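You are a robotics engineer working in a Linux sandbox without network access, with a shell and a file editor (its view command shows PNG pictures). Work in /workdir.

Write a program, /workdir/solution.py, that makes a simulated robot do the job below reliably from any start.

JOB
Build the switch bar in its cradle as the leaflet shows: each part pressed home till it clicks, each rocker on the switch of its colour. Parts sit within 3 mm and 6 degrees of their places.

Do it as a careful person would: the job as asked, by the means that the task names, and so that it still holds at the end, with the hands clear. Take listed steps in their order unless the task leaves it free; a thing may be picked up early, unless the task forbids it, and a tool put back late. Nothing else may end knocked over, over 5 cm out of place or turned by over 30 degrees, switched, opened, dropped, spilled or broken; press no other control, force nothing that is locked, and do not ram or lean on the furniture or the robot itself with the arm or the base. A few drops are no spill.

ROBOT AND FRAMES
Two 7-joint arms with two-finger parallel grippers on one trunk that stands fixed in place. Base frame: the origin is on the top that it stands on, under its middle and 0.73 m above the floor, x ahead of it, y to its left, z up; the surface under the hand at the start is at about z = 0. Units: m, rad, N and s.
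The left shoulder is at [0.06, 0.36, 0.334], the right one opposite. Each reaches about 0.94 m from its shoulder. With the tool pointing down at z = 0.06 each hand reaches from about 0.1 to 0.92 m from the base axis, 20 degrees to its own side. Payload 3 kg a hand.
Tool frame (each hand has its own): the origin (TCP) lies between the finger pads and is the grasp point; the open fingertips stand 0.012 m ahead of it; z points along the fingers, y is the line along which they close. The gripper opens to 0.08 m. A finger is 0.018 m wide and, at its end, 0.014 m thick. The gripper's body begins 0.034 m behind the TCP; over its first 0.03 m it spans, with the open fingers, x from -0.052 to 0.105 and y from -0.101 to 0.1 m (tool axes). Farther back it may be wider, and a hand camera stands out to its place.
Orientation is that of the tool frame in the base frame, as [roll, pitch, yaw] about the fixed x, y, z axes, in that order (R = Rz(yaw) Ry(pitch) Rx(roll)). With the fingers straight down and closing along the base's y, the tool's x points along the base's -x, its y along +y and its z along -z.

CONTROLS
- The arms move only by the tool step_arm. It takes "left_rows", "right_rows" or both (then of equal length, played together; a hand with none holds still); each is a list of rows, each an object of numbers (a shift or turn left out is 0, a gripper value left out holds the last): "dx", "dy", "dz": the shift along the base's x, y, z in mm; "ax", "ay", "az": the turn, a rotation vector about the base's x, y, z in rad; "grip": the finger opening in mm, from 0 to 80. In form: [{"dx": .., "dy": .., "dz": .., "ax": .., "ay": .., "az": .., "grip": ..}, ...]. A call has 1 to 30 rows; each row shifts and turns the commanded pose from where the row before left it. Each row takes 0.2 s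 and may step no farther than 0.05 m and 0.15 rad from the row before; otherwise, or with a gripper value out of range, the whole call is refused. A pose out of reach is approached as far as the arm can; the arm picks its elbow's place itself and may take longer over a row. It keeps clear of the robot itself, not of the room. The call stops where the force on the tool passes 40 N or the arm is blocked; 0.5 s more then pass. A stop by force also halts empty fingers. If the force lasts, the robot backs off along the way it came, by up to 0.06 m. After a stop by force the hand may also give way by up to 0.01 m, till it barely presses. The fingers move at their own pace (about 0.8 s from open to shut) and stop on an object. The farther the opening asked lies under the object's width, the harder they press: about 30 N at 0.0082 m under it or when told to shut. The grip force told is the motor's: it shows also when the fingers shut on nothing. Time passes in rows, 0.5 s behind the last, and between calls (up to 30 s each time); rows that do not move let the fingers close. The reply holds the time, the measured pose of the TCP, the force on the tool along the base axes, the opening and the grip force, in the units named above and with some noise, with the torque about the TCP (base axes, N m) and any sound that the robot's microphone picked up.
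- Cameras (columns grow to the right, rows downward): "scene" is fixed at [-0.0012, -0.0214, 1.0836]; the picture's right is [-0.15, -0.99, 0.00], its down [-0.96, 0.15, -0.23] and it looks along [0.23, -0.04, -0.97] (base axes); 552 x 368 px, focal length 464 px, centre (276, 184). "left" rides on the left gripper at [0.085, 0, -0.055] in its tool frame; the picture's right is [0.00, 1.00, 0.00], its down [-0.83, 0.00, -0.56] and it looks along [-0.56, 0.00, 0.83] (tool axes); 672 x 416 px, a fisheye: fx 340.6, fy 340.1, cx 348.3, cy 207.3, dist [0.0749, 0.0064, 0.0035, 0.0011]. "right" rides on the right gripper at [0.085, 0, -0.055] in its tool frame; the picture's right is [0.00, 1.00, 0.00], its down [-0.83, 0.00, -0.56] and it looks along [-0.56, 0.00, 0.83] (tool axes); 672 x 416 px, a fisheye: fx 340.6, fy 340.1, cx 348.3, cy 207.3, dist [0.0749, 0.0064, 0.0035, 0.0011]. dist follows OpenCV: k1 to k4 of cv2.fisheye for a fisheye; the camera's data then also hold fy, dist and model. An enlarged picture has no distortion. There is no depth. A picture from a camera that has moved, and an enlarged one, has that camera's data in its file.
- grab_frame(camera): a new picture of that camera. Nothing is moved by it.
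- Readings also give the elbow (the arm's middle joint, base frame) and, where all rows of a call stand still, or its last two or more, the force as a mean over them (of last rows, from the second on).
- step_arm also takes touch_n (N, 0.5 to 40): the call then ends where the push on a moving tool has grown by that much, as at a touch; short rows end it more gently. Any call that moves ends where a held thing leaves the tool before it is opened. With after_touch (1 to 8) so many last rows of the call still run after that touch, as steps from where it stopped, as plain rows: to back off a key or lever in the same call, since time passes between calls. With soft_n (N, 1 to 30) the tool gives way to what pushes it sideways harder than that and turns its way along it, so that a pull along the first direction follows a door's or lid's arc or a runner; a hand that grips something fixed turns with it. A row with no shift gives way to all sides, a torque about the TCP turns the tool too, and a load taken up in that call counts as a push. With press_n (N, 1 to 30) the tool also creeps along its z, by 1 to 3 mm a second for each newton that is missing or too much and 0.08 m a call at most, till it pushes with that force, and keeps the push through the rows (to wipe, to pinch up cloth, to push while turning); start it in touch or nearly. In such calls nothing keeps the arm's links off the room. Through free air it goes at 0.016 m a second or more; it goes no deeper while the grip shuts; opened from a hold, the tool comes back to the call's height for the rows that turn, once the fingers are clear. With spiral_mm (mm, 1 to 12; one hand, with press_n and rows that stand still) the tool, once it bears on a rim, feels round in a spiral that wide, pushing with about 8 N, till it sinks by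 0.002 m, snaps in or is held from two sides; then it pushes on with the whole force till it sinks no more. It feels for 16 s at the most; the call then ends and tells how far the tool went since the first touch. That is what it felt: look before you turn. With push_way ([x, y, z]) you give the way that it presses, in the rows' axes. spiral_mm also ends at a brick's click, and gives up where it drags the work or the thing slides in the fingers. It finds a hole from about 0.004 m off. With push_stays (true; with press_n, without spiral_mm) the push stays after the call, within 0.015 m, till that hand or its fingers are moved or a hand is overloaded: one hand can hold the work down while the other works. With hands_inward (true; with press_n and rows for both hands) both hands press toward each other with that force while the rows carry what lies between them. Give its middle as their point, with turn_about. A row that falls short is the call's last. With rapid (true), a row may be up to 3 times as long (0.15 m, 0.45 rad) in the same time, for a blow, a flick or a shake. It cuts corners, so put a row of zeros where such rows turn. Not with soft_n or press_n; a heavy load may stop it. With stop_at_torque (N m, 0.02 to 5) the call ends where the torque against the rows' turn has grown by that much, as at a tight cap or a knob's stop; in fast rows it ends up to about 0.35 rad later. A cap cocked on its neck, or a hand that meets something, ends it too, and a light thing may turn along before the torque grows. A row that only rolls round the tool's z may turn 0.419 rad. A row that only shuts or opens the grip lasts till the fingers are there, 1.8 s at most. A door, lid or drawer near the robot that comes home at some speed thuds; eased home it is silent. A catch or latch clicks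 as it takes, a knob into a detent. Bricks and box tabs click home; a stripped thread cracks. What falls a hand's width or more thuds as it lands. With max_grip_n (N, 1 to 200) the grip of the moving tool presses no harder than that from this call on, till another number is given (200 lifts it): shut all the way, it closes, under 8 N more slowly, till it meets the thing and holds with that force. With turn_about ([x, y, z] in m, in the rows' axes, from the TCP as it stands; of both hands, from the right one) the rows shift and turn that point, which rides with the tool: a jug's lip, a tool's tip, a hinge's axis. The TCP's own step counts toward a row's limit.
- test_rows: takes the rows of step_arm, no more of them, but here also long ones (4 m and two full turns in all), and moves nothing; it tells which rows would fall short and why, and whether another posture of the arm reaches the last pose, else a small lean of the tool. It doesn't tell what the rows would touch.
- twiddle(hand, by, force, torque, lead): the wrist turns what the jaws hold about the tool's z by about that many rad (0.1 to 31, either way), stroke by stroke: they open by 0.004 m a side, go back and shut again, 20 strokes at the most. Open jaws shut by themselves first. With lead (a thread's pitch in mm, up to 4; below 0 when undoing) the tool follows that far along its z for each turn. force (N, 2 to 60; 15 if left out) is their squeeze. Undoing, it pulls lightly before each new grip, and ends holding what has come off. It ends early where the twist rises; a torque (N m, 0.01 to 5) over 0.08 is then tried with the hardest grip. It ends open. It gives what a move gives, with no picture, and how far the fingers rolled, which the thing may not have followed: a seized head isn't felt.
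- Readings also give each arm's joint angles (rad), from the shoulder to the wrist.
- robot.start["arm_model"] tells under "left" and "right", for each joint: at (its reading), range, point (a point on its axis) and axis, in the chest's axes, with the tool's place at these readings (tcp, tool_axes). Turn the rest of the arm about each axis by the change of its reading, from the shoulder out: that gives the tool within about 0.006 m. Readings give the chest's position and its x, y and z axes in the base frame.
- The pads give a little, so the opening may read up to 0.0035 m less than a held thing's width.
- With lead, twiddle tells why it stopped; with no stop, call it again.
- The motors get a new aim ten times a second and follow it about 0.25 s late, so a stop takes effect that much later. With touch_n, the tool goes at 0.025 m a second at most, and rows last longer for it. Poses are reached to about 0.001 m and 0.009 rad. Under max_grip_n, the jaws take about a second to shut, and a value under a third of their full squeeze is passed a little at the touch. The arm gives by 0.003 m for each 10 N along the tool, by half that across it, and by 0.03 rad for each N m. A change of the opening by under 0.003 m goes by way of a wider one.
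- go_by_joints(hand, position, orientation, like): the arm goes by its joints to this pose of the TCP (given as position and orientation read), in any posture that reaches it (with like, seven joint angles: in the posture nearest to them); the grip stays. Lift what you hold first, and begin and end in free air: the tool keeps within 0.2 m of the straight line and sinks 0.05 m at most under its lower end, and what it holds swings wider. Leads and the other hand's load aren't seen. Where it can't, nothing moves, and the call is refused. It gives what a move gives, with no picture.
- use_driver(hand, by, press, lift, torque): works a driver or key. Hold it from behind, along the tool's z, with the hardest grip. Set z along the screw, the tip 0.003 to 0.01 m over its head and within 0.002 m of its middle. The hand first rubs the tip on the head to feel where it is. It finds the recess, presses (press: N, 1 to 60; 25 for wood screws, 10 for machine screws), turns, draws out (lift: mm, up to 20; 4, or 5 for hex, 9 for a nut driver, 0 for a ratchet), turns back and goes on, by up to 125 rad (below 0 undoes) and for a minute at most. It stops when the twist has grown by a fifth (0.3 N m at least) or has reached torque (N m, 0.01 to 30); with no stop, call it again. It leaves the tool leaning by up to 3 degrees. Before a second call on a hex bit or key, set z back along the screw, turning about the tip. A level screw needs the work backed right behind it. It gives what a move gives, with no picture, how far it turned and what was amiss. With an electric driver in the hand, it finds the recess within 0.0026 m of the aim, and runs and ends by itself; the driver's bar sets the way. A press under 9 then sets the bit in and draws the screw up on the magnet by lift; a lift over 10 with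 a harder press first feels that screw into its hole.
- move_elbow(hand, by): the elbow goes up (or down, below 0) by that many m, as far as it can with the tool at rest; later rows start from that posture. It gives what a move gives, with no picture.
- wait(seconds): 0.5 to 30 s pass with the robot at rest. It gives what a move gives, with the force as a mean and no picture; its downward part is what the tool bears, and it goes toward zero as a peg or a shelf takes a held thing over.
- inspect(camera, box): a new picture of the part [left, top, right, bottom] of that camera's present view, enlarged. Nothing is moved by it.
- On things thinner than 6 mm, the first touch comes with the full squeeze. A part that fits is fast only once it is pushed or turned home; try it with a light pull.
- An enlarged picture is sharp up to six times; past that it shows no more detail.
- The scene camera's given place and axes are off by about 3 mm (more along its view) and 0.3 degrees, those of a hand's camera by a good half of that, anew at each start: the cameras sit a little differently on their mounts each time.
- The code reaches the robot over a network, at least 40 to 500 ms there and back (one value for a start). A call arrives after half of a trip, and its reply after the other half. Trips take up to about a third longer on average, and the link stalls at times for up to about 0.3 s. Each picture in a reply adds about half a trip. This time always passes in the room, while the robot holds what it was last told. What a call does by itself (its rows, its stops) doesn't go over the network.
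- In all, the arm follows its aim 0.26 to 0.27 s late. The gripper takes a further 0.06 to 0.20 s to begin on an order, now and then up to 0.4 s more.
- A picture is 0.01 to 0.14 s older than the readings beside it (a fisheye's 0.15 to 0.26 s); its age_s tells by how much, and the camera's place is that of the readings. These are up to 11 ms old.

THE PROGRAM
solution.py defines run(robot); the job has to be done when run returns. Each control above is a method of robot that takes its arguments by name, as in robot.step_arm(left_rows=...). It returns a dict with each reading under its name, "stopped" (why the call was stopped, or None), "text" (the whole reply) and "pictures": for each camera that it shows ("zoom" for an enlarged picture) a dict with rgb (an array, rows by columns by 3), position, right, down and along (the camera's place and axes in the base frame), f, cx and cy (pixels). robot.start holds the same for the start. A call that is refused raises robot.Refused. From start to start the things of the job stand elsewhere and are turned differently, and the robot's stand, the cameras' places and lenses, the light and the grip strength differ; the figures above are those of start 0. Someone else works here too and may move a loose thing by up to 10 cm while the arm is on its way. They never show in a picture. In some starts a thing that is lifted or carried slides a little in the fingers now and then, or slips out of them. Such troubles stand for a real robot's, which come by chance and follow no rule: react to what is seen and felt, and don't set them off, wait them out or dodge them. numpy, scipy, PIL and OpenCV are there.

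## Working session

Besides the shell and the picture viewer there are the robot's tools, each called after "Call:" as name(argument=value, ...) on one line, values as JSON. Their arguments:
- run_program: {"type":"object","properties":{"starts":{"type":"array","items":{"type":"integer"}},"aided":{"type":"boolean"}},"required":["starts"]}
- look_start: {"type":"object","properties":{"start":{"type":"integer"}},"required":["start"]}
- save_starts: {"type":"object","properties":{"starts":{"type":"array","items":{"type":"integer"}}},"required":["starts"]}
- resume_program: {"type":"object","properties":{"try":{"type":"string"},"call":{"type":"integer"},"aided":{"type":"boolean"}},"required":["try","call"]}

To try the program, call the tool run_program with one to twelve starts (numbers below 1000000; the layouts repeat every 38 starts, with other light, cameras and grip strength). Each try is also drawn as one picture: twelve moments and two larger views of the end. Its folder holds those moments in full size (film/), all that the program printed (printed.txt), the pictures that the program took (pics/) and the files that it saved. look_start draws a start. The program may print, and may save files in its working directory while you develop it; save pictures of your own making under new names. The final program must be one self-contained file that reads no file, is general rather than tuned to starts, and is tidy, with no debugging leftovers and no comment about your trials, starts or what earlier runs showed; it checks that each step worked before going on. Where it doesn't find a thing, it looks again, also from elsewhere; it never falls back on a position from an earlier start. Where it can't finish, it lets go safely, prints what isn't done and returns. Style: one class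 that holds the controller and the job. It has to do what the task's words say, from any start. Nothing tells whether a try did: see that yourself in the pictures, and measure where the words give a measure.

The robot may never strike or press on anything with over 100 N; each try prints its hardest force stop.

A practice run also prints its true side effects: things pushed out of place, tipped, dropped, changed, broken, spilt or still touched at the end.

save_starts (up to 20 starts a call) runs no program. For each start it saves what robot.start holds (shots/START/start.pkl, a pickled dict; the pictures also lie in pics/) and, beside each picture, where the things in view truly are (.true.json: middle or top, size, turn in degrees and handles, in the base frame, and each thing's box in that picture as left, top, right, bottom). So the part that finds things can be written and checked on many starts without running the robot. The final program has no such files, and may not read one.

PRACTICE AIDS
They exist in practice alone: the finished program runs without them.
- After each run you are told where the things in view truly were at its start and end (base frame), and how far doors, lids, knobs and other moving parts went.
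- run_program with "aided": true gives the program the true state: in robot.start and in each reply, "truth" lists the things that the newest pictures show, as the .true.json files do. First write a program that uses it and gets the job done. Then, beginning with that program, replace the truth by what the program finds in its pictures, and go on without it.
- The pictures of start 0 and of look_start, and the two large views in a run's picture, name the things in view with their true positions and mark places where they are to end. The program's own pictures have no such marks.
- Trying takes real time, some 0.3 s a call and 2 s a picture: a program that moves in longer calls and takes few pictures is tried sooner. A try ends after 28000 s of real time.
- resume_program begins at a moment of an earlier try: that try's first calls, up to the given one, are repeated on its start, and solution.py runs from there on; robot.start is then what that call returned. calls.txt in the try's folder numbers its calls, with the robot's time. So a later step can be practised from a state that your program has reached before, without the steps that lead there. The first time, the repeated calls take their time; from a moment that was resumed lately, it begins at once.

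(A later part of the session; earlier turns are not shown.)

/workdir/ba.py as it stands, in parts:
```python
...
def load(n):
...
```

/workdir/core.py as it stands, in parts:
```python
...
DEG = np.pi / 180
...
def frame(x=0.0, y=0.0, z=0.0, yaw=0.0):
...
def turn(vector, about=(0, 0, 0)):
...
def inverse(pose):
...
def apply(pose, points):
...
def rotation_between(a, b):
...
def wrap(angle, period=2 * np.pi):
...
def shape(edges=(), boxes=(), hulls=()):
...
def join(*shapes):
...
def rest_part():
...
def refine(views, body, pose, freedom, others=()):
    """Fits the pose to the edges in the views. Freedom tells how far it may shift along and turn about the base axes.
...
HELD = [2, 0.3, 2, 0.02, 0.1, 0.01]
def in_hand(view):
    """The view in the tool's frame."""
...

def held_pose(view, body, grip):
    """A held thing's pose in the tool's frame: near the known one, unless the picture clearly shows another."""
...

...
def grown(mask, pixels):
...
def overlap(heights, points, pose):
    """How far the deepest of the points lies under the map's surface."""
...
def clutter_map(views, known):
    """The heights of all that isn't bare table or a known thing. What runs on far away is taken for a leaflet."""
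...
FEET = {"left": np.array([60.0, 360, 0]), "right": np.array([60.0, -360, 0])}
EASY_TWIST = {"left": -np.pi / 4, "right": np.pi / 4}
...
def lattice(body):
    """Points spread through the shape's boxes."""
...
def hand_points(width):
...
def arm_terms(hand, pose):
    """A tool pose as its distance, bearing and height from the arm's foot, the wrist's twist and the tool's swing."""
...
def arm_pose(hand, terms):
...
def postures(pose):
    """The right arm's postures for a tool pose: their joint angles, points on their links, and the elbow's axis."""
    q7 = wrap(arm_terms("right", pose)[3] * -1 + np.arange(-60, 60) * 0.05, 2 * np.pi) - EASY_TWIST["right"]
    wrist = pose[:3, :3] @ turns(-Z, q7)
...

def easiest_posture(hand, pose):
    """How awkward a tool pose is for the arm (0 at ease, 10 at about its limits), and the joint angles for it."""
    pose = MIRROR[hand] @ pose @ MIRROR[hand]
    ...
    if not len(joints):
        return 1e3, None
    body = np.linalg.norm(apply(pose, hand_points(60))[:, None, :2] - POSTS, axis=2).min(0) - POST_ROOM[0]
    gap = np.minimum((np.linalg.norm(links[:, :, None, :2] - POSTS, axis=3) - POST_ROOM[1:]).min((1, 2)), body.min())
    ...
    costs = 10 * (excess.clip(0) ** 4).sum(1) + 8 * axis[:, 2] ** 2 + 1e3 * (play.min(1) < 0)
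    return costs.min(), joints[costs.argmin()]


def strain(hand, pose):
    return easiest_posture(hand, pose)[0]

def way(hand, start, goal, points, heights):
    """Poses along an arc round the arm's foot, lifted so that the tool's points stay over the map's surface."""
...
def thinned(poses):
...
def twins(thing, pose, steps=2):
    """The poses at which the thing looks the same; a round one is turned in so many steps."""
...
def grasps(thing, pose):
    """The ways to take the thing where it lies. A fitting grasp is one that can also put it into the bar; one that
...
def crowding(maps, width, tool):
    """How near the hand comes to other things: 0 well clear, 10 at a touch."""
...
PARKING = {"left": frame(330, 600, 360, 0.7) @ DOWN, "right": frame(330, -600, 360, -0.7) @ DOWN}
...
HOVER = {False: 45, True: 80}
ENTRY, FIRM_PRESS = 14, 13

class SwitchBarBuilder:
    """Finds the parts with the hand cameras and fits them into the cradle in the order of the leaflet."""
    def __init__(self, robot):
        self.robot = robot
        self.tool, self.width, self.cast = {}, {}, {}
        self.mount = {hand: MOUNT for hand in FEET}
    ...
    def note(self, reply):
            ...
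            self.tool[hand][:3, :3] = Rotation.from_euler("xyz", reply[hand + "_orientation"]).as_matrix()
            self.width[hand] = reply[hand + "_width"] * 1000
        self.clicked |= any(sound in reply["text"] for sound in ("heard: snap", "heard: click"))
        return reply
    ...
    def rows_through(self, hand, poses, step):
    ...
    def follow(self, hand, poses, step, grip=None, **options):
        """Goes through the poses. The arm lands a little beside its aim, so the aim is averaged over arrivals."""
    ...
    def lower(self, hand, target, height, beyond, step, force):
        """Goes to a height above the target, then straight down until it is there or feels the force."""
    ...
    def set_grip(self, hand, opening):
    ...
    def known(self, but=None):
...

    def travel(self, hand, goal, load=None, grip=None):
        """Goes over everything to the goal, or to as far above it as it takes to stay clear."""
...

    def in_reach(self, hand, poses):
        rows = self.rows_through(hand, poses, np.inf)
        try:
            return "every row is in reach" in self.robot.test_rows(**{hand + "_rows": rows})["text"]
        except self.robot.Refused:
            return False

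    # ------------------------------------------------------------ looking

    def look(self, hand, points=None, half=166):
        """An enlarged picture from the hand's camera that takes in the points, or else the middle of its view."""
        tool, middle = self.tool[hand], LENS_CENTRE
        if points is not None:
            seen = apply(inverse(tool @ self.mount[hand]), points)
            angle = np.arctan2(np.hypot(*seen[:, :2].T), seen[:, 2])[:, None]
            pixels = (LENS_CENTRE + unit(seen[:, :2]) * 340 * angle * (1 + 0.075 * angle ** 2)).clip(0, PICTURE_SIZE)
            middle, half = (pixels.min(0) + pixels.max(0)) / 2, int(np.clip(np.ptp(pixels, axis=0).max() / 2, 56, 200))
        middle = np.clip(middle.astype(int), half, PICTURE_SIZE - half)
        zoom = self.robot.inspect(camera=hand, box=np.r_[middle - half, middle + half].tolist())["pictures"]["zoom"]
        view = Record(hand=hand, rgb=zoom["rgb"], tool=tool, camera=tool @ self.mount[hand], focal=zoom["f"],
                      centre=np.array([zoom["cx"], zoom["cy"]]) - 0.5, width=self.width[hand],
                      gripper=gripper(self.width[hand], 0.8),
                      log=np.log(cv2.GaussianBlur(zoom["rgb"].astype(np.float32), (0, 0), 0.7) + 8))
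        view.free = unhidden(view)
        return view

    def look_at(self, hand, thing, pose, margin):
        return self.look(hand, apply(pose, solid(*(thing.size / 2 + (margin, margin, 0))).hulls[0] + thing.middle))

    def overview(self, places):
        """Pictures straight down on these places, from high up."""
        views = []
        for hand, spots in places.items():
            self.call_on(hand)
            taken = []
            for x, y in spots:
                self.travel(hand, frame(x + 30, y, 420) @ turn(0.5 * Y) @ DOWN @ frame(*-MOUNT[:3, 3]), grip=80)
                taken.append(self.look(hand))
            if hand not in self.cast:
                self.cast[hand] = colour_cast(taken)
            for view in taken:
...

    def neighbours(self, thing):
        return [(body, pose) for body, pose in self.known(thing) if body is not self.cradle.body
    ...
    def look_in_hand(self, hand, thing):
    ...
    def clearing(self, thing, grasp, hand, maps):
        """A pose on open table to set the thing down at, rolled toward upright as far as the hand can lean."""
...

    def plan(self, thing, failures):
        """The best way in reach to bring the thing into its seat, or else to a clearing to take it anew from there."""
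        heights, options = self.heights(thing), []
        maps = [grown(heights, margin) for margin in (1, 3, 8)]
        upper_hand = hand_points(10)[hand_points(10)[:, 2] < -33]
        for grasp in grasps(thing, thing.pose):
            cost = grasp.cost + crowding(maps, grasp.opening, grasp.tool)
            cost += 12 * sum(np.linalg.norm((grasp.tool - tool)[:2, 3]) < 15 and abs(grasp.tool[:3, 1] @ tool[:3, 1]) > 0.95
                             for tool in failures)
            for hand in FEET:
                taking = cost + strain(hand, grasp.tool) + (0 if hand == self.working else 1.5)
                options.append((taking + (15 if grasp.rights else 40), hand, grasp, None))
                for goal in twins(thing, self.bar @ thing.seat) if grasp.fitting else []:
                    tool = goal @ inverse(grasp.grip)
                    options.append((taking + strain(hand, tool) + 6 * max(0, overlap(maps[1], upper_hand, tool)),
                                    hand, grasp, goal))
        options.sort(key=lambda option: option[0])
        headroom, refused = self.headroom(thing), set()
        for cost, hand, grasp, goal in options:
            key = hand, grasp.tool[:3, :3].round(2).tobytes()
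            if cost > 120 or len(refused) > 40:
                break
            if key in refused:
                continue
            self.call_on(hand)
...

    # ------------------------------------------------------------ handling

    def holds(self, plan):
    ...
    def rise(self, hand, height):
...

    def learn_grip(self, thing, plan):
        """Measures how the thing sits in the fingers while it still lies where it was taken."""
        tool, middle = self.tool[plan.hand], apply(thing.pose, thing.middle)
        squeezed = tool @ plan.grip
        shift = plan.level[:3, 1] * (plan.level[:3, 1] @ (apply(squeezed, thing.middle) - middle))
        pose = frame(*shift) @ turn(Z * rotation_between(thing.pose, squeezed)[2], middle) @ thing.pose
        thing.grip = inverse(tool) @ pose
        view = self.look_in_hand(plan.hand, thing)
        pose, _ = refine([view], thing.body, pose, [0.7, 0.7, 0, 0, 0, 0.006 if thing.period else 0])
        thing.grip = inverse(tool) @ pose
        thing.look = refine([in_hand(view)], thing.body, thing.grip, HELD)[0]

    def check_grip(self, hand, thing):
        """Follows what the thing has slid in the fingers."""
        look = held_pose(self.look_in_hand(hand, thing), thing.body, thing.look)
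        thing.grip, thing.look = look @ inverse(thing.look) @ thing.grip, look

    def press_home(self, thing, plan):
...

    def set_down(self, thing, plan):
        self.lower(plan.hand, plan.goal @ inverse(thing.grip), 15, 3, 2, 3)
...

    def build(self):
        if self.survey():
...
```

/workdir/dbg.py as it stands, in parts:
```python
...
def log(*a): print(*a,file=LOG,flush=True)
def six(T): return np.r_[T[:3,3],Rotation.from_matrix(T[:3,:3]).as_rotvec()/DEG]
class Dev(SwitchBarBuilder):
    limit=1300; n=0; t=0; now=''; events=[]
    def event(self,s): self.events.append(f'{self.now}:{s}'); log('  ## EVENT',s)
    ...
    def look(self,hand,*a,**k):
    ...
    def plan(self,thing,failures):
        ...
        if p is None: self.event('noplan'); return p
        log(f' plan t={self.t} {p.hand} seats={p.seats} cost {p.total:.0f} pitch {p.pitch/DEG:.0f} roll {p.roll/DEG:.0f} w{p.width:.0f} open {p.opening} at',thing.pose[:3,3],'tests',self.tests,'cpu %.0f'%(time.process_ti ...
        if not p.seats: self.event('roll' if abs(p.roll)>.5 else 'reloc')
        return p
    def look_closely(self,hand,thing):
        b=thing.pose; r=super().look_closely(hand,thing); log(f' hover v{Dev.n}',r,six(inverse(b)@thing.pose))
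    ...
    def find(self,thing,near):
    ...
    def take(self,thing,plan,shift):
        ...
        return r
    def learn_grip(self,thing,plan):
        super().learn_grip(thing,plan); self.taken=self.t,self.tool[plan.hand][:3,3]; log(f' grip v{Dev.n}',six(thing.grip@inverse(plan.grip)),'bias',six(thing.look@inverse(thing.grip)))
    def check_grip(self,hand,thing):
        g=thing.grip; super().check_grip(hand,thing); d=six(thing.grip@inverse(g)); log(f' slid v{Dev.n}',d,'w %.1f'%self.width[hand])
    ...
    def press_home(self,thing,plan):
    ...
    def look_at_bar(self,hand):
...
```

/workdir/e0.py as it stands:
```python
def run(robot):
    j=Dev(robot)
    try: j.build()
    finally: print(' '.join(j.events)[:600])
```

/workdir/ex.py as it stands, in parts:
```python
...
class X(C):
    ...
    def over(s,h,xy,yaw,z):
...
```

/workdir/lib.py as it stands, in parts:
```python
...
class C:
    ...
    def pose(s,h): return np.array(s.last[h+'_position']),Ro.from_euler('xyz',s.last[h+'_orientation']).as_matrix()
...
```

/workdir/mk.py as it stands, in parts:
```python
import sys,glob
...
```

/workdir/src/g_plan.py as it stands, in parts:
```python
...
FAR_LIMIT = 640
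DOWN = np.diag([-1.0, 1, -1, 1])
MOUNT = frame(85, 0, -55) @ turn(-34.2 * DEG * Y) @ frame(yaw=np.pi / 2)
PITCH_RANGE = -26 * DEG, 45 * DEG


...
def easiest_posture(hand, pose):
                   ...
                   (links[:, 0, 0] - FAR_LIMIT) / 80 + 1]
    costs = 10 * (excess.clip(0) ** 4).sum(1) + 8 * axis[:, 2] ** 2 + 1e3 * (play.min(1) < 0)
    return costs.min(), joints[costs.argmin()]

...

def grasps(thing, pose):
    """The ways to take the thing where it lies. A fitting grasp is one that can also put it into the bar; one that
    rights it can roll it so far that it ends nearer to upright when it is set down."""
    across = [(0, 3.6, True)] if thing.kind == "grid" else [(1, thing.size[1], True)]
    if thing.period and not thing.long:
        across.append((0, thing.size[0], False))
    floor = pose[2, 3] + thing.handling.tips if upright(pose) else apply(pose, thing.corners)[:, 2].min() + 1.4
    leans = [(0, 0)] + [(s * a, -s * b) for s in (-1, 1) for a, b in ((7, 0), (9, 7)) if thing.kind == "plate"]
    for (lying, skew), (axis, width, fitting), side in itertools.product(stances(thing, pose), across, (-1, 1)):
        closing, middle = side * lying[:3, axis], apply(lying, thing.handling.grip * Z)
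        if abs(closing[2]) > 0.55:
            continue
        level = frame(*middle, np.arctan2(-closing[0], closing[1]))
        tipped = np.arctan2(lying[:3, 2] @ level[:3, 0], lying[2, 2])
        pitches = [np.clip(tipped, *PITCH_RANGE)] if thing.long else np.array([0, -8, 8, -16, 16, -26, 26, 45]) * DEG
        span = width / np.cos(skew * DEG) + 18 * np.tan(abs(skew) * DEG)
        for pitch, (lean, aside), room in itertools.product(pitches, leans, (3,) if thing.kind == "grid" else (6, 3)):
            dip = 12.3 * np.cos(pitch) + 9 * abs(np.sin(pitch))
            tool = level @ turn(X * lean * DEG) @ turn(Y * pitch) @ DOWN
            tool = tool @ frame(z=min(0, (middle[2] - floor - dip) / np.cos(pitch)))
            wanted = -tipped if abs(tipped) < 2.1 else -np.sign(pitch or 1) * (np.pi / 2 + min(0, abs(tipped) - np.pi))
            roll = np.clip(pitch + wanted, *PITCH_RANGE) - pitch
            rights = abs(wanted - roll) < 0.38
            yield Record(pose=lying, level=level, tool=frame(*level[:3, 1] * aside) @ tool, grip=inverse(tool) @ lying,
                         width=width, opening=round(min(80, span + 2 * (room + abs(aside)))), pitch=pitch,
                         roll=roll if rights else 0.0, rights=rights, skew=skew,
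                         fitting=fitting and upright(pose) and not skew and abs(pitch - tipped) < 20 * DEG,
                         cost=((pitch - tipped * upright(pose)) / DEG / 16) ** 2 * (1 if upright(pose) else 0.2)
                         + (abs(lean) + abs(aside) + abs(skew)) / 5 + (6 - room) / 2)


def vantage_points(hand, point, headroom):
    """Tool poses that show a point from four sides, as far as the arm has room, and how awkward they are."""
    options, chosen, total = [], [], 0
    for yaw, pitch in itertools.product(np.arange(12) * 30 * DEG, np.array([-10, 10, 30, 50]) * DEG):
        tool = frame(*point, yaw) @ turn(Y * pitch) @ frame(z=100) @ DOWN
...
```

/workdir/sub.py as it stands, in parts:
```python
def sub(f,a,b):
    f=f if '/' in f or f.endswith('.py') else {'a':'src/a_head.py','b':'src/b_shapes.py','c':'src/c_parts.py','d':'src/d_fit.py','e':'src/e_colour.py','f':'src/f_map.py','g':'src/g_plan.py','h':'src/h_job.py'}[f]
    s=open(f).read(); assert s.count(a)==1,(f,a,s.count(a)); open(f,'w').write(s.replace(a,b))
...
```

```bash
cd /workdir; export OMP_NUM_THREADS=1 OPENBLAS_NUM_THREADS=1; cat > ed2.py <<'E'
from sub import *
sub('g','''    q7 = wrap(arm_terms("right", pose)[3] * -1 + np.arange(-60, 60) * 0.05, 2 * np.pi) - EASY_TWIST["right"]''',
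'''    q7 = wrap(np.arange(-63, 63) * 0.05 - arm_terms("right", pose)[3]) - EASY_TWIST["right"]''')
sub('g','''    """How awkward a tool pose is for the arm (0 at ease, 10 at about its limits), and the joint angles for it."""''',
'''    """The best posture for a tool pose. Its strain is 0 with the arm at ease and 10 at about its limits."""''')
sub('g','''        return 1e3, None
''','''        return Record(strain=1e3, joints=None, elbow=0)
''')
sub('g','''    return costs.min(), joints[costs.argmin()]
''','''    best = costs.argmin()
    return Record(strain=costs[best], joints=joints[best].tolist(), elbow=links[best, -1, 2])
''')
sub('g','easiest_posture(hand, pose)[0]','easiest_posture(hand, pose).strain')
sub('h','self.tool, self.width, self.cast = {}, {}, {}','self.tool, self.width, self.elbow, self.cast = {}, {}, {}, {}')
sub('h','''            self.width[hand] = reply[hand + "_width"] * 1000
''','''            self.width[hand], self.elbow[hand] = reply[hand + "_width"] * 1000, reply[hand + "_elbow"][2] * 1000
''')
between('h','    def travel(','    # ------------------------------------------------------------ looking','''    def in_reach(self, hand, poses):
        rows = self.rows_through(hand, poses, np.inf)
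        try:
            return "every row is in reach" in self.robot.test_rows(**{hand + "_rows": rows})["text"]
        except self.robot.Refused:
            return False

    def change_posture(self, hand, pose):
        """Rises as high as the arm lets it, then goes by the joints to the pose, in its easiest posture."""
        for height in (ALOFT, 250, 170, 110):
            top = frame(z=height - self.aim[hand][2, 3]) @ self.aim[hand]
            if height > self.aim[hand][2, 3] + 10 and self.in_reach(hand, [top]):
                self.follow(hand, [top], 35)
        if self.tool[hand][2, 3] < 100:
            return False
        try:
            reply = self.note(self.robot.go_by_joints(
                hand=hand, position=(pose[:3, 3] / 1000).tolist(), like=easiest_posture(hand, pose).joints,
                orientation=Rotation.from_matrix(pose[:3, :3]).as_euler("xyz").tolist()))
        except self.robot.Refused:
            return False
        self.aim[hand], self.arrivals[hand] = self.tool[hand], 1
        return not reply["stopped"]

    def raise_elbow(self, hand):
        """The elbow stays as low as an awkward pose has left it, unless it is brought up again."""
        sag = easiest_posture(hand, self.tool[hand]).elbow - self.elbow[hand]
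        if sag > 20:
            try:
                self.note(self.robot.move_elbow(hand=hand, by=sag / 1000))
            except self.robot.Refused:
                return
            self.aim[hand], self.arrivals[hand] = self.tool[hand], 1

    def travel(self, hand, goal, load=None, grip=None, then=()):
        """Goes over everything to the goal, or to as far above it as it takes to stay clear, in a posture from which
        the poses that come then are in reach."""
        points, headroom = hand_points(round(grip or self.width[hand])), self.headroom(load)
        if load:
            points = np.vstack([points, apply(load.grip, lattice(load.body))])
        _, bearing, _, twist, *_ = arm_terms(hand, goal)
        aloft = arm_pose(hand, [400, np.clip(bearing, -0.8, 0.8), ALOFT, np.clip(twist, -2, 2), 0, 0])
        for fresh_start in (None, aloft, frame(z=max(0, 120 - goal[2, 3])) @ goal):
            if fresh_start is not None and not self.change_posture(hand, fresh_start):
                continue
            poses = way(hand, self.aim[hand], goal, points, headroom)
            poses = poses[:-1:2 if load else 3] + poses[-1:]
            if self.in_reach(hand, [*thinned(poses), *then]) and self.follow(hand, poses, 35 if load else 48, grip):
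                if not load:
                    self.raise_elbow(hand)
                return True
            if load and self.width[hand] < 1:
                break
        return False

    def park(self, hand):
        return np.linalg.norm((self.tool[hand] - PARKING[hand])[:3, 3]) < 20 or self.travel(hand, PARKING[hand])

    def call_on(self, hand):
        """Parks the other hand; tells whether it is out of the way."""
        self.working = hand
        return self.park("left" if hand == "right" else "right")

''')
sub('h','ENTRY, FIRM_PRESS = 14, 13','ALOFT, ENTRY, FIRM_PRESS = 340, 14, 13')
between('h','    def plan(','    # ------------------------------------------------------------ handling','''    def plan(self, thing, failures):
        """The best way to bring the thing into its seat, or else to a clearing to take it anew from there."""
        heights, best = self.heights(thing), Record(total=150, hand=None)
        maps = [grown(heights, margin) for margin in (1, 3, 8)]
        upper_hand = hand_points(10)[hand_points(10)[:, 2] < -33]
        for grasp in sorted(grasps(thing, thing.pose), key=lambda grasp: grasp.cost):
            if grasp.cost + (0 if grasp.fitting else DETOUR) >= best.total:
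                continue
            crowded = grasp.cost + crowding(maps, grasp.opening, grasp.tool)
            for hand in FEET if crowded < best.total else ():
                taking = crowded + strain(hand, grasp.tool) + (0 if hand == self.working else 1.5)
                taking += sum(failed(hand, grasp.tool) for failed in failures)
                options = [(taking + (DETOUR if grasp.rights else 40), None)]
                for goal in twins(thing, self.bar @ thing.seat) if grasp.fitting and taking < best.total else ():
                    tool = goal @ inverse(grasp.grip)
                    options.append((taking + strain(hand, tool) + 6 * max(0, overlap(maps[1], upper_hand, tool)), goal))
                total, goal = min(options, key=lambda option: option[0])
                if total < best.total:
                    best = Record(**vars(grasp), hand=hand, goal=goal, seats=goal is not None, total=total)
        if best.hand and not best.seats:
            best.goal = self.clearing(thing, best, best.hand, maps)
        return best if best.hand else None

''')
sub('h','ALOFT, ENTRY','DETOUR = 15\nALOFT, ENTRY')
E
python ed2.py; cat > t5.py <<'E'
from t4 import *
import time
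def builder(s):
    V,c,P=scene(s); j=SwitchBarBuilder.__new__(SwitchBarBuilder); j.cradle,j.parts,j.rest=c,P,rest_part(); j.bar=c.pose; j.working=None
    r=[t.pose[:2,3] for t in P if t.kind in('grid','plate')]; j.rest.pose=frame(*np.mean(r,0),0,np.arctan2(*(r[1]-r[0])[::-1]))
    j.clutter=clutter_map(V,j.known()); return j
if __name__=='__main__':
  for s in map(int,sys.argv[1:]):
    j=builder(s); o=[]; t0=time.time()
    for t in j.parts:
        p=j.plan(t,[])
        if p is None: o.append(f'{t.name} NONE {t.pose[:2,3].round()}')
        elif p.total>9: o.append(f'{t.name} {t.pose[0,3]:.0f},{t.pose[1,3]:.0f} {p.total:.0f}{"D" if p.seats else "R"}{p.hand[0]} s{strain(p.hand,p.tool):.0f} g{p.cost:.0f} p{p.pitch/DEG:.0f}')
        t.pose=j.bar@t.seat
    print(s-38,'%.0fs'%(time.time()-t0),' | '.join(o),flush=True)
E
(python t5.py $(seq 38 56) > v/o1 &  python t5.py $(seq 57 75) > v/o2; wait); cat v/o1 v/o2
```

```text
0 9s pilot 224,-18 18Rl s0 g0 p0
1 8s blue strip 176,-269 20Rl s1 g3 p-26 | blue rocker 123,-21 17Rl s0 g0 p0
2 6s 
3 7s second outlet 543,161 19Rl s0 g1 p-16
4 4s red strip 126,-218 18Dl s16 g1 p16
5 5s 
6 4s 
7 5s face plate 491,-117 11Dl s0 g5 p0
8 4s face plate 485,-128 10Dl s0 g3 p0
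9 7s blue strip 173,-198 13Dl s11 g1 p16 | blue rocker 192,-52 17Rl s0 g0 p0
10 6s 
11 5s blue strip 259,-370 14Dl s12 g0 p0 | red rocker 182,-44 21Rl s0 g3 p0
12 6s red strip 88,-206 19Dl s17 g1 p-16 | red rocker 172,-213 17Rl s0 g0 p-8
13 8s first outlet 164,295 30Rr s11 g3 p-26
14 5s face plate 490,-219 17Dl s0 g3 p0 | blue rocker 190,-368 24Dl s21 g1 p-16
15 5s 
16 10s pilot 113,205 19Rr s2 g1 p-16
17 10s red rocker 213,-325 19Rl s2 g1 p-16
18 12s red strip 171,-307 59Rl s37 g6 p-8 | blue strip 228,-489 17Dr s11 g1 p-16 | red rocker 391,-268 17Rl s0 g0 p0
19 9s blue switch 583,156 68Rl s0 g0 p-8 | knob 50,-227 12Dl s10 g1 p-16
20 4s 
21 5s blue switch 150,199 14Dr s12 g1 p16 | blue rocker 155,-232 19Rl s1 g1 p-16
22 4s 
23 6s red rocker 231,-115 16Rl s0 g0 p0
24 7s red switch 212,341 25Rr s4 g4 p-16
25 8s blue strip 542,-245 18Rr s0 g0 p0 | second outlet 479,348 17Rl s0 g0 p0
26 7s blue strip 108,-40 9Dl s7 g1 p16 | blue switch 501,305 16Rl s0 g0 p0
27 8s red switch 175,85 9Dr s0 g2 p16 | second outlet 97,78 17Rr s1 g0 p0
28 8s second outlet 488,166 16Rl s0 g0 p0 | blue rocker 147,-213 17Rl s1 g0 p-8
29 6s blue strip 518,-342 16Rr s0 g0 p0
30 6s dimmer 168,212 17Rr s0 g0 p-8
31 3s 
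32 4s 
33 6s back box 101,-180 28Dl s27 g0 p0 | blue strip 350,8 19Rl s0 g1 p16
34 6s face plate 490,-118 10Dl s0 g3 p0
35 14s pilot 169,277 28Rr s7 g4 p-16 | second outlet 236,59 21Rr s0 g3 p0
36 22s pilot 71,239 47Rr s23 g7 p-16 | dimmer 153,287 41Rr s16 g9 p-26 | second outlet 541,245 17Rl s0 g0 p-8 | blue rocker 73,35 20Rl s2 g1 p-16
37 10s blue switch 232,-86 16Rl s0 g0 p0
```

```bash
cd /workdir; export OMP_NUM_THREADS=1 OPENBLAS_NUM_THREADS=1; cat > ed3.py <<'E'
from sub import *
sub('g','''    costs = 10 * (excess.clip(0) ** 4).sum(1) + 8 * axis[:, 2] ** 2 + 1e3 * (play.min(1) < 0)
''','''    costs = 10 * (excess.clip(0, 1.2) ** 4).sum(1) + 1.5 * (8 - gap).clip(0) + 8 * axis[:, 2] ** 2
    costs += 1e3 * (play.min(1) < 0) + (links[:, 0, 0] - FAR_LIMIT).clip(0)
''')
between('g','def grasps(','def vantage_points','''def grasps(thing, pose):
    """The ways to take the thing where it lies. A fitting grasp is one that can also put it into the bar; one that
    rights it can roll it so far that it ends nearer to upright when it is set down."""
    across = [(0, 3.6, True)] if thing.kind == "grid" else [(1, thing.size[1], True)]
    if thing.period and not thing.long:
        across.append((0, thing.size[0], False))
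    floor = pose[2, 3] + thing.handling.tips if upright(pose) else apply(pose, thing.corners)[:, 2].min() + 1.4
    leans = [(0, 0)] + [(s * a, -s * b) for s in (-1, 1) for a, b in ((7, 0), (9, 7)) if thing.kind == "plate"]
    for (lying, skew), (axis, width, fitting), side in itertools.product(stances(thing, pose), across, (-1, 1)):
        closing, middle = side * lying[:3, axis], apply(lying, thing.handling.grip * Z)
        if abs(closing[2]) > 0.55:
            continue
        level = frame(*middle, np.arctan2(-closing[0], closing[1]))
        tipped = np.arctan2(lying[:3, 2] @ level[:3, 0], lying[2, 2])
        pitches = [np.clip(tipped, *PITCH_RANGE)] if thing.long else PITCHES
        span = width / np.cos(skew * DEG) + 18 * np.tan(abs(skew) * DEG)
        spare = 0.3 * thing.size[1 - axis] * (thing.kind in ("box", "strip", "module") and abs(skew) < 20)
        rooms, offsets = (3,) if thing.kind == "grid" else (6, 3), {0, -spare, spare} if upright(pose) else {0}
        for pitch, (lean, aside), room, offset in itertools.product(pitches, leans, rooms, offsets):
            dip = 12.3 * np.cos(pitch) + 9 * abs(np.sin(pitch))
            tool = level @ frame(offset) @ turn(X * lean * DEG) @ turn(Y * pitch) @ DOWN
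            tool = tool @ frame(z=min(0, (middle[2] - floor - dip) / np.cos(pitch)))
            wanted = -tipped if abs(tipped) < 2.1 else -np.sign(pitch or 1) * (np.pi / 2 + min(0, abs(tipped) - np.pi))
            roll = np.clip(pitch + wanted, *PITCH_RANGE) - pitch
            rights = abs(wanted - roll) < 0.38
            direct = fitting and upright(pose) and not skew and not offset and abs(pitch - tipped) < 20 * DEG
            cost = ((pitch - tipped * upright(pose)) / DEG / 16) ** 2 * (1 if upright(pose) else 0.2)
            cost += (abs(lean) + abs(aside) + abs(skew)) / 5 + (6 - room) / 2 + 5 * bool(offset)
            yield Record(pose=lying, level=level, tool=frame(*level[:3, 1] * aside) @ tool, grip=inverse(tool) @ lying,
                         width=width, opening=round(min(80, span + 2 * (room + abs(aside)))), pitch=pitch,
                         roll=roll if rights else 0.0, fitting=direct,
                         cost=cost + (0 if direct else DETOUR if rights else 3 * DETOUR))


''')
sub('g','PITCH_RANGE = -26 * DEG, 45 * DEG\n','PITCHES = np.array([0, -8, 8, -16, 16, -26, 26, 36, 45]) * DEG\nPITCH_RANGE = PITCHES.min(), PITCHES.max()\nDETOUR = 15\n')
sub('h','DETOUR = 15\n','')
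between('h','    def in_reach(','    def change_posture','''    def verdict(self, hand, poses):
        """What the robot says about going through the poses."""
        try:
            return self.robot.test_rows(**{hand + "_rows": self.rows_through(hand, poses, np.inf)})["text"]
        except self.robot.Refused:
            return ""

    def in_reach(self, hand, poses):
        return "every row is in reach" in self.verdict(hand, poses)

''')
sub('h','''            if self.in_reach(hand, [*thinned(poses), *then]) and self.follow(hand, poses, 35 if load else 48, grip):
                if not load:
                    self.raise_elbow(hand)
                return True
            if load and self.width[hand] < 1:
                break
        return False
''','''            if self.in_reach(hand, [*thinned(poses), *then]):
                arrived = self.follow(hand, poses, 35 if load else 48, grip)
                if arrived and not load:
                    self.raise_elbow(hand)
                return arrived
        return False
''')
between('h','    def plan(','    # ------------------------------------------------------------ handling','''    def options(self, thing, maps, failures):
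        """The ways to bring the thing into its seat, or else to a clearing to take it anew from there; best first."""
        upper_hand, waiting = hand_points(10)[hand_points(10)[:, 2] < -33], []
        for grasp in sorted(grasps(thing, thing.pose), key=lambda grasp: grasp.cost):
            waiting.sort(key=lambda option: option.total)
            while waiting and waiting[0].total < grasp.cost:
                yield waiting.pop(0)
            crowded = grasp.cost + crowding(maps, grasp.opening, grasp.tool)
            for hand in FEET if crowded < HOPELESS else ():
                taking = crowded + strain(hand, grasp.tool) + (0 if hand == self.working else 1.5)
                taking += sum(repetition(failed, hand, grasp.tool) for failed in failures)
                choices = [(taking + DETOUR * grasp.fitting, None)]
                for goal in twins(thing, self.bar @ thing.seat) if grasp.fitting else ():
                    tool = goal @ inverse(grasp.grip)
                    choices.append((taking + strain(hand, tool) + 6 * max(0, overlap(maps[1], upper_hand, tool)), goal))
                total, goal = min(choices, key=lambda choice: choice[0])
                if total < HOPELESS:
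                    waiting.append(Record(**vars(grasp), hand=hand, goal=goal, seats=goal is not None, total=total))
        yield from sorted(waiting, key=lambda option: option.total)

    def plan(self, thing, failures):
        """The best of the options that the arm has a posture for."""
        heights, refused = self.heights(thing), []
        maps = [grown(heights, margin) for margin in (1, 3, 8)]
        for option in self.options(thing, maps, failures):
            hand, tool = option.hand, option.tool
            if any(hand == other.hand and np.allclose(tool, other.tool) for other in refused) or not self.call_on(hand):
                continue
            if strain(hand, tool) < 4 or "no clear posture" not in self.verdict(hand, [tool]):
                if not option.seats:
                    option.goal = self.clearing(thing, option, hand, maps)
                return option
            refused.append(option)
            if len(refused) > 80:
                break
        return None

''')
sub('h','ALOFT, ENTRY, FIRM_PRESS = 340, 14, 13','ALOFT, ENTRY, FIRM_PRESS, HOPELESS = 340, 14, 13, 160')
open('src/g_plan.py','a').write('''

def repetition(failed, hand, tool):
    """How much a grasp is like one that has failed: in its place and the way it closes, or all over."""
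    near = np.linalg.norm((tool - failed.tool)[:2, 3]) < 25
    alike = hand == failed.hand and np.linalg.norm(rotation_between(tool, failed.tool)) < 0.2
    return near * (8 * (abs(tool[:3, 1] @ failed.tool[:3, 1]) > 0.95) + 12 * alike)
''')
between('h','    def learn_grip(','    def check_grip','''    def learn_grip(self, thing, plan):
        """Measures how the thing sits in the fingers while it still lies where it was taken. Tells whether its
        edges across the fingers show where they should, as they don't if it was moved just before."""
        tool, middle = self.tool[plan.hand], apply(thing.pose, thing.middle)
        squeezed = tool @ plan.grip
        shift = plan.level[:3, 1] * (plan.level[:3, 1] @ (apply(squeezed, thing.middle) - middle))
        pose = frame(*shift) @ turn(Z * rotation_between(thing.pose, squeezed)[2], middle) @ thing.pose
        thing.grip = inverse(tool) @ pose
        view = self.look_in_hand(plan.hand, thing)
        pose, agreement = refine([view], crosswise(thing.body, thing.grip), pose, [0.7, 0.7, 0, 0, 0, 0])
        pose, _ = refine([view], thing.body, pose, [0.7, 0.7, 0, 0, 0, 0.006 if thing.period else 0])
        thing.grip = inverse(tool) @ pose
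        thing.look = refine([in_hand(view)], thing.body, thing.grip, HELD)[0]
        self.agreement = agreement
        return agreement > 0.3

''')
sub('d','def held_pose(','''def crosswise(body, grip):
    """The shape with only those edges that run from one finger toward the other."""
    return shape(body.edges[np.abs(body.edges[:, 3:6] @ grip[1, :3]) > 0.6], body.boxes, body.hulls)


def held_pose(''')
between('h','    def set_down(','    def build(','''    def let_go(self, plan, opening):
        self.set_grip(plan.hand, opening)
        self.rise(plan.hand, 45)

    def set_down(self, thing, plan, places):
        """Sets the held thing down on the first of the places that it gets to, or else straight under the hand."""
        hand = plan.hand
        for place in places:
            tool = place @ inverse(thing.grip)
            if not self.holds(plan) or self.travel(hand, frame(z=ENTRY + 12) @ tool, thing, then=[tool]):
                break
        if self.holds(plan):
            height = apply(self.tool[hand] @ thing.grip, thing.corners)[:, 2].min()
            self.lower(hand, frame(z=-height) @ self.aim[hand], min(height, 15), 3, 2, 3)
            self.let_go(plan, plan.opening)

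    def pick(self, thing, plan, failures):
        """Takes hold of the thing, if it still lies as it was seen; tells whether it has it."""
        hand, planned = plan.hand, thing.pose if thing.period else plan.pose
        thing.pose = planned
        if not self.travel(hand, frame(z=HOVER[thing.long]) @ plan.tool, grip=plan.opening, then=[plan.tool]):
            failures.append(plan)
            return False
        if not self.look_closely(hand, thing):
            thing.pose = None
            return False
        if np.abs(apply(thing.pose, thing.corners) - apply(planned, thing.corners)).max() > 4:
            return False
        if self.take(thing, plan, thing.pose @ inverse(planned)):
            if self.learn_grip(thing, plan) or sum(repetition(failed, hand, plan.tool) > 0 for failed in failures) > 1:
                return True
            self.let_go(plan, plan.opening)
            thing.pose = None
        failures.append(plan)
        return False

    def deliver(self, thing, plan):
        """Carries the held thing to its goal; tells whether that is its seat and it is home there."""
        hand, origin, target = plan.hand, self.tool[plan.hand] @ thing.grip, plan.goal @ inverse(thing.grip)
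        self.rise(hand, 24)
        if plan.seats and self.holds(plan):
            arrived = self.travel(hand, frame(z=ENTRY + 12) @ target, thing, then=[target])
            if arrived and self.holds(plan) and self.press_home(thing, plan):
                thing.home, thing.pose = True, plan.goal
                self.let_go(plan, plan.width + thing.handling.play)
                self.follow(hand, [frame(z=30) @ self.aim[hand]], 12, grip=80)
                self.look_at_bar(hand)
                return True
            if self.holds(plan):
                heights = self.heights(thing)
                plan.goal = self.clearing(thing, plan, hand, [grown(heights, margin) for margin in (1, 3, 8)])
        self.set_down(thing, plan, [plan.goal, origin])
        return False

    def fit(self, thing):
        """Brings one part home, wherever it gets to on the way; tells whether it did."""
        failures, last_seen = [], self.bar[:3, 3]
        for _ in range(16):
            if thing.pose is None and not self.find(thing, last_seen):
                return False
            last_seen, plan = thing.pose[:3, 3], self.plan(thing, failures)
            if plan is None:
                return False
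            if self.pick(thing, plan, failures):
                if self.deliver(thing, plan):
                    return True
                last_seen, thing.pose = self.tool[plan.hand][:3, 3], None
        return False

''')
sub('h','''            self.travel(hand, PARKING[hand])
        missing''','''            self.park(hand)
        missing''')
between('h','    def neighbours(','    def look_closely','')
between('dbg.py','    def in_reach(','    def plan(','''    def verdict(self,hand,poses):
        r=super().verdict(hand,poses); self.tests+=1
        if 'every row' not in r: log('   test',hand,len(poses),'%.0f'%strain(hand,poses[-1]),six(poses[-1])[:3],r[r.find('('):][:60],'| NO' if 'no clear' in r else '| alt')
        return r
    tests=0
    def change_posture(self,hand,pose):
        r=super().change_posture(hand,pose); self.event('joints' if r else 'JOINTS?'); log('   q',self.reply[hand+'_joint angles']); return r
    def raise_elbow(self,hand):
        e,t=self.elbow[hand],self.t; super().raise_elbow(hand)
        if self.t>t: log('   elbow %.0f -> %.0f (%.0f) %.0fs'%(e,self.elbow[hand],easiest_posture(hand,self.tool[hand]).elbow,self.t-t),self.reply[hand+'_joint angles'])
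''')
sub('dbg.py',"super().learn_grip(thing,plan); self.taken","r=super().learn_grip(thing,plan); self.taken")
sub('dbg.py',"six(thing.look@inverse(thing.grip)))","six(thing.look@inverse(thing.grip)),'agree %.2f'%self.agreement)\n        if not r: self.event('badgrip')\n        return r")
sub('dbg.py',"cost {p.total:.0f}","cost {p.total:.0f} strain {strain(p.hand,p.tool):.0f}")
E
python ed3.py; python - <<'E'
from sub import *
sub('t5.py','j.working=None','j.working=None; j.call_on=lambda h:True; j.verdict=lambda *a:""')
E
(python t5.py 42 50 52 56 57 > v/o1 &  python t5.py 51 71 73 74 > v/o2; wait); cat v/o1 v/o2
```

```text
4 18s red strip 126,-218 24Rl s4 g19 p-16
12 18s red strip 88,-206 24Rl s4 g19 p-16 | dimmer 119,66 14Dr s12 g0 p0 | red rocker 172,-213 17Rl s0 g15 p-8
14 14s face plate 490,-219 17Dl s0 g3 p0 | blue rocker 190,-368 28Rl s6 g21 p-26
18 20s red strip 171,-307 76Rl s51 g24 p-16 | blue strip 228,-489 17Dr s11 g1 p-16 | red rocker 391,-268 17Rl s0 g15 p0
19 14s blue switch 583,156 27Rl s0 g20 p-8 | knob 50,-227 24Dl s22 g1 p-16
13 19s first outlet 164,295 28Rr s4 g23 p-26
33 15s back box 101,-180 50Rl s29 g20 p0 | blue strip 350,8 19Rl s0 g16 p16
35 19s pilot 169,277 27Rr s4 g21 p-16 | second outlet 236,59 21Rr s0 g18 p0
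36 27s pilot 71,239 70Rr s20 g24 p-26 | dimmer 153,287 62Rr s36 g24 p-26 | second outlet 541,245 17Rl s0 g15 p-8 | blue rocker 73,35 20Rl s2 g16 p-16
```

```bash
cd /workdir; sed -i 's/limit=1300/limit=1700/' dbg.py; python mk.py dbg.py e0.py
```

```text
(no output)
```

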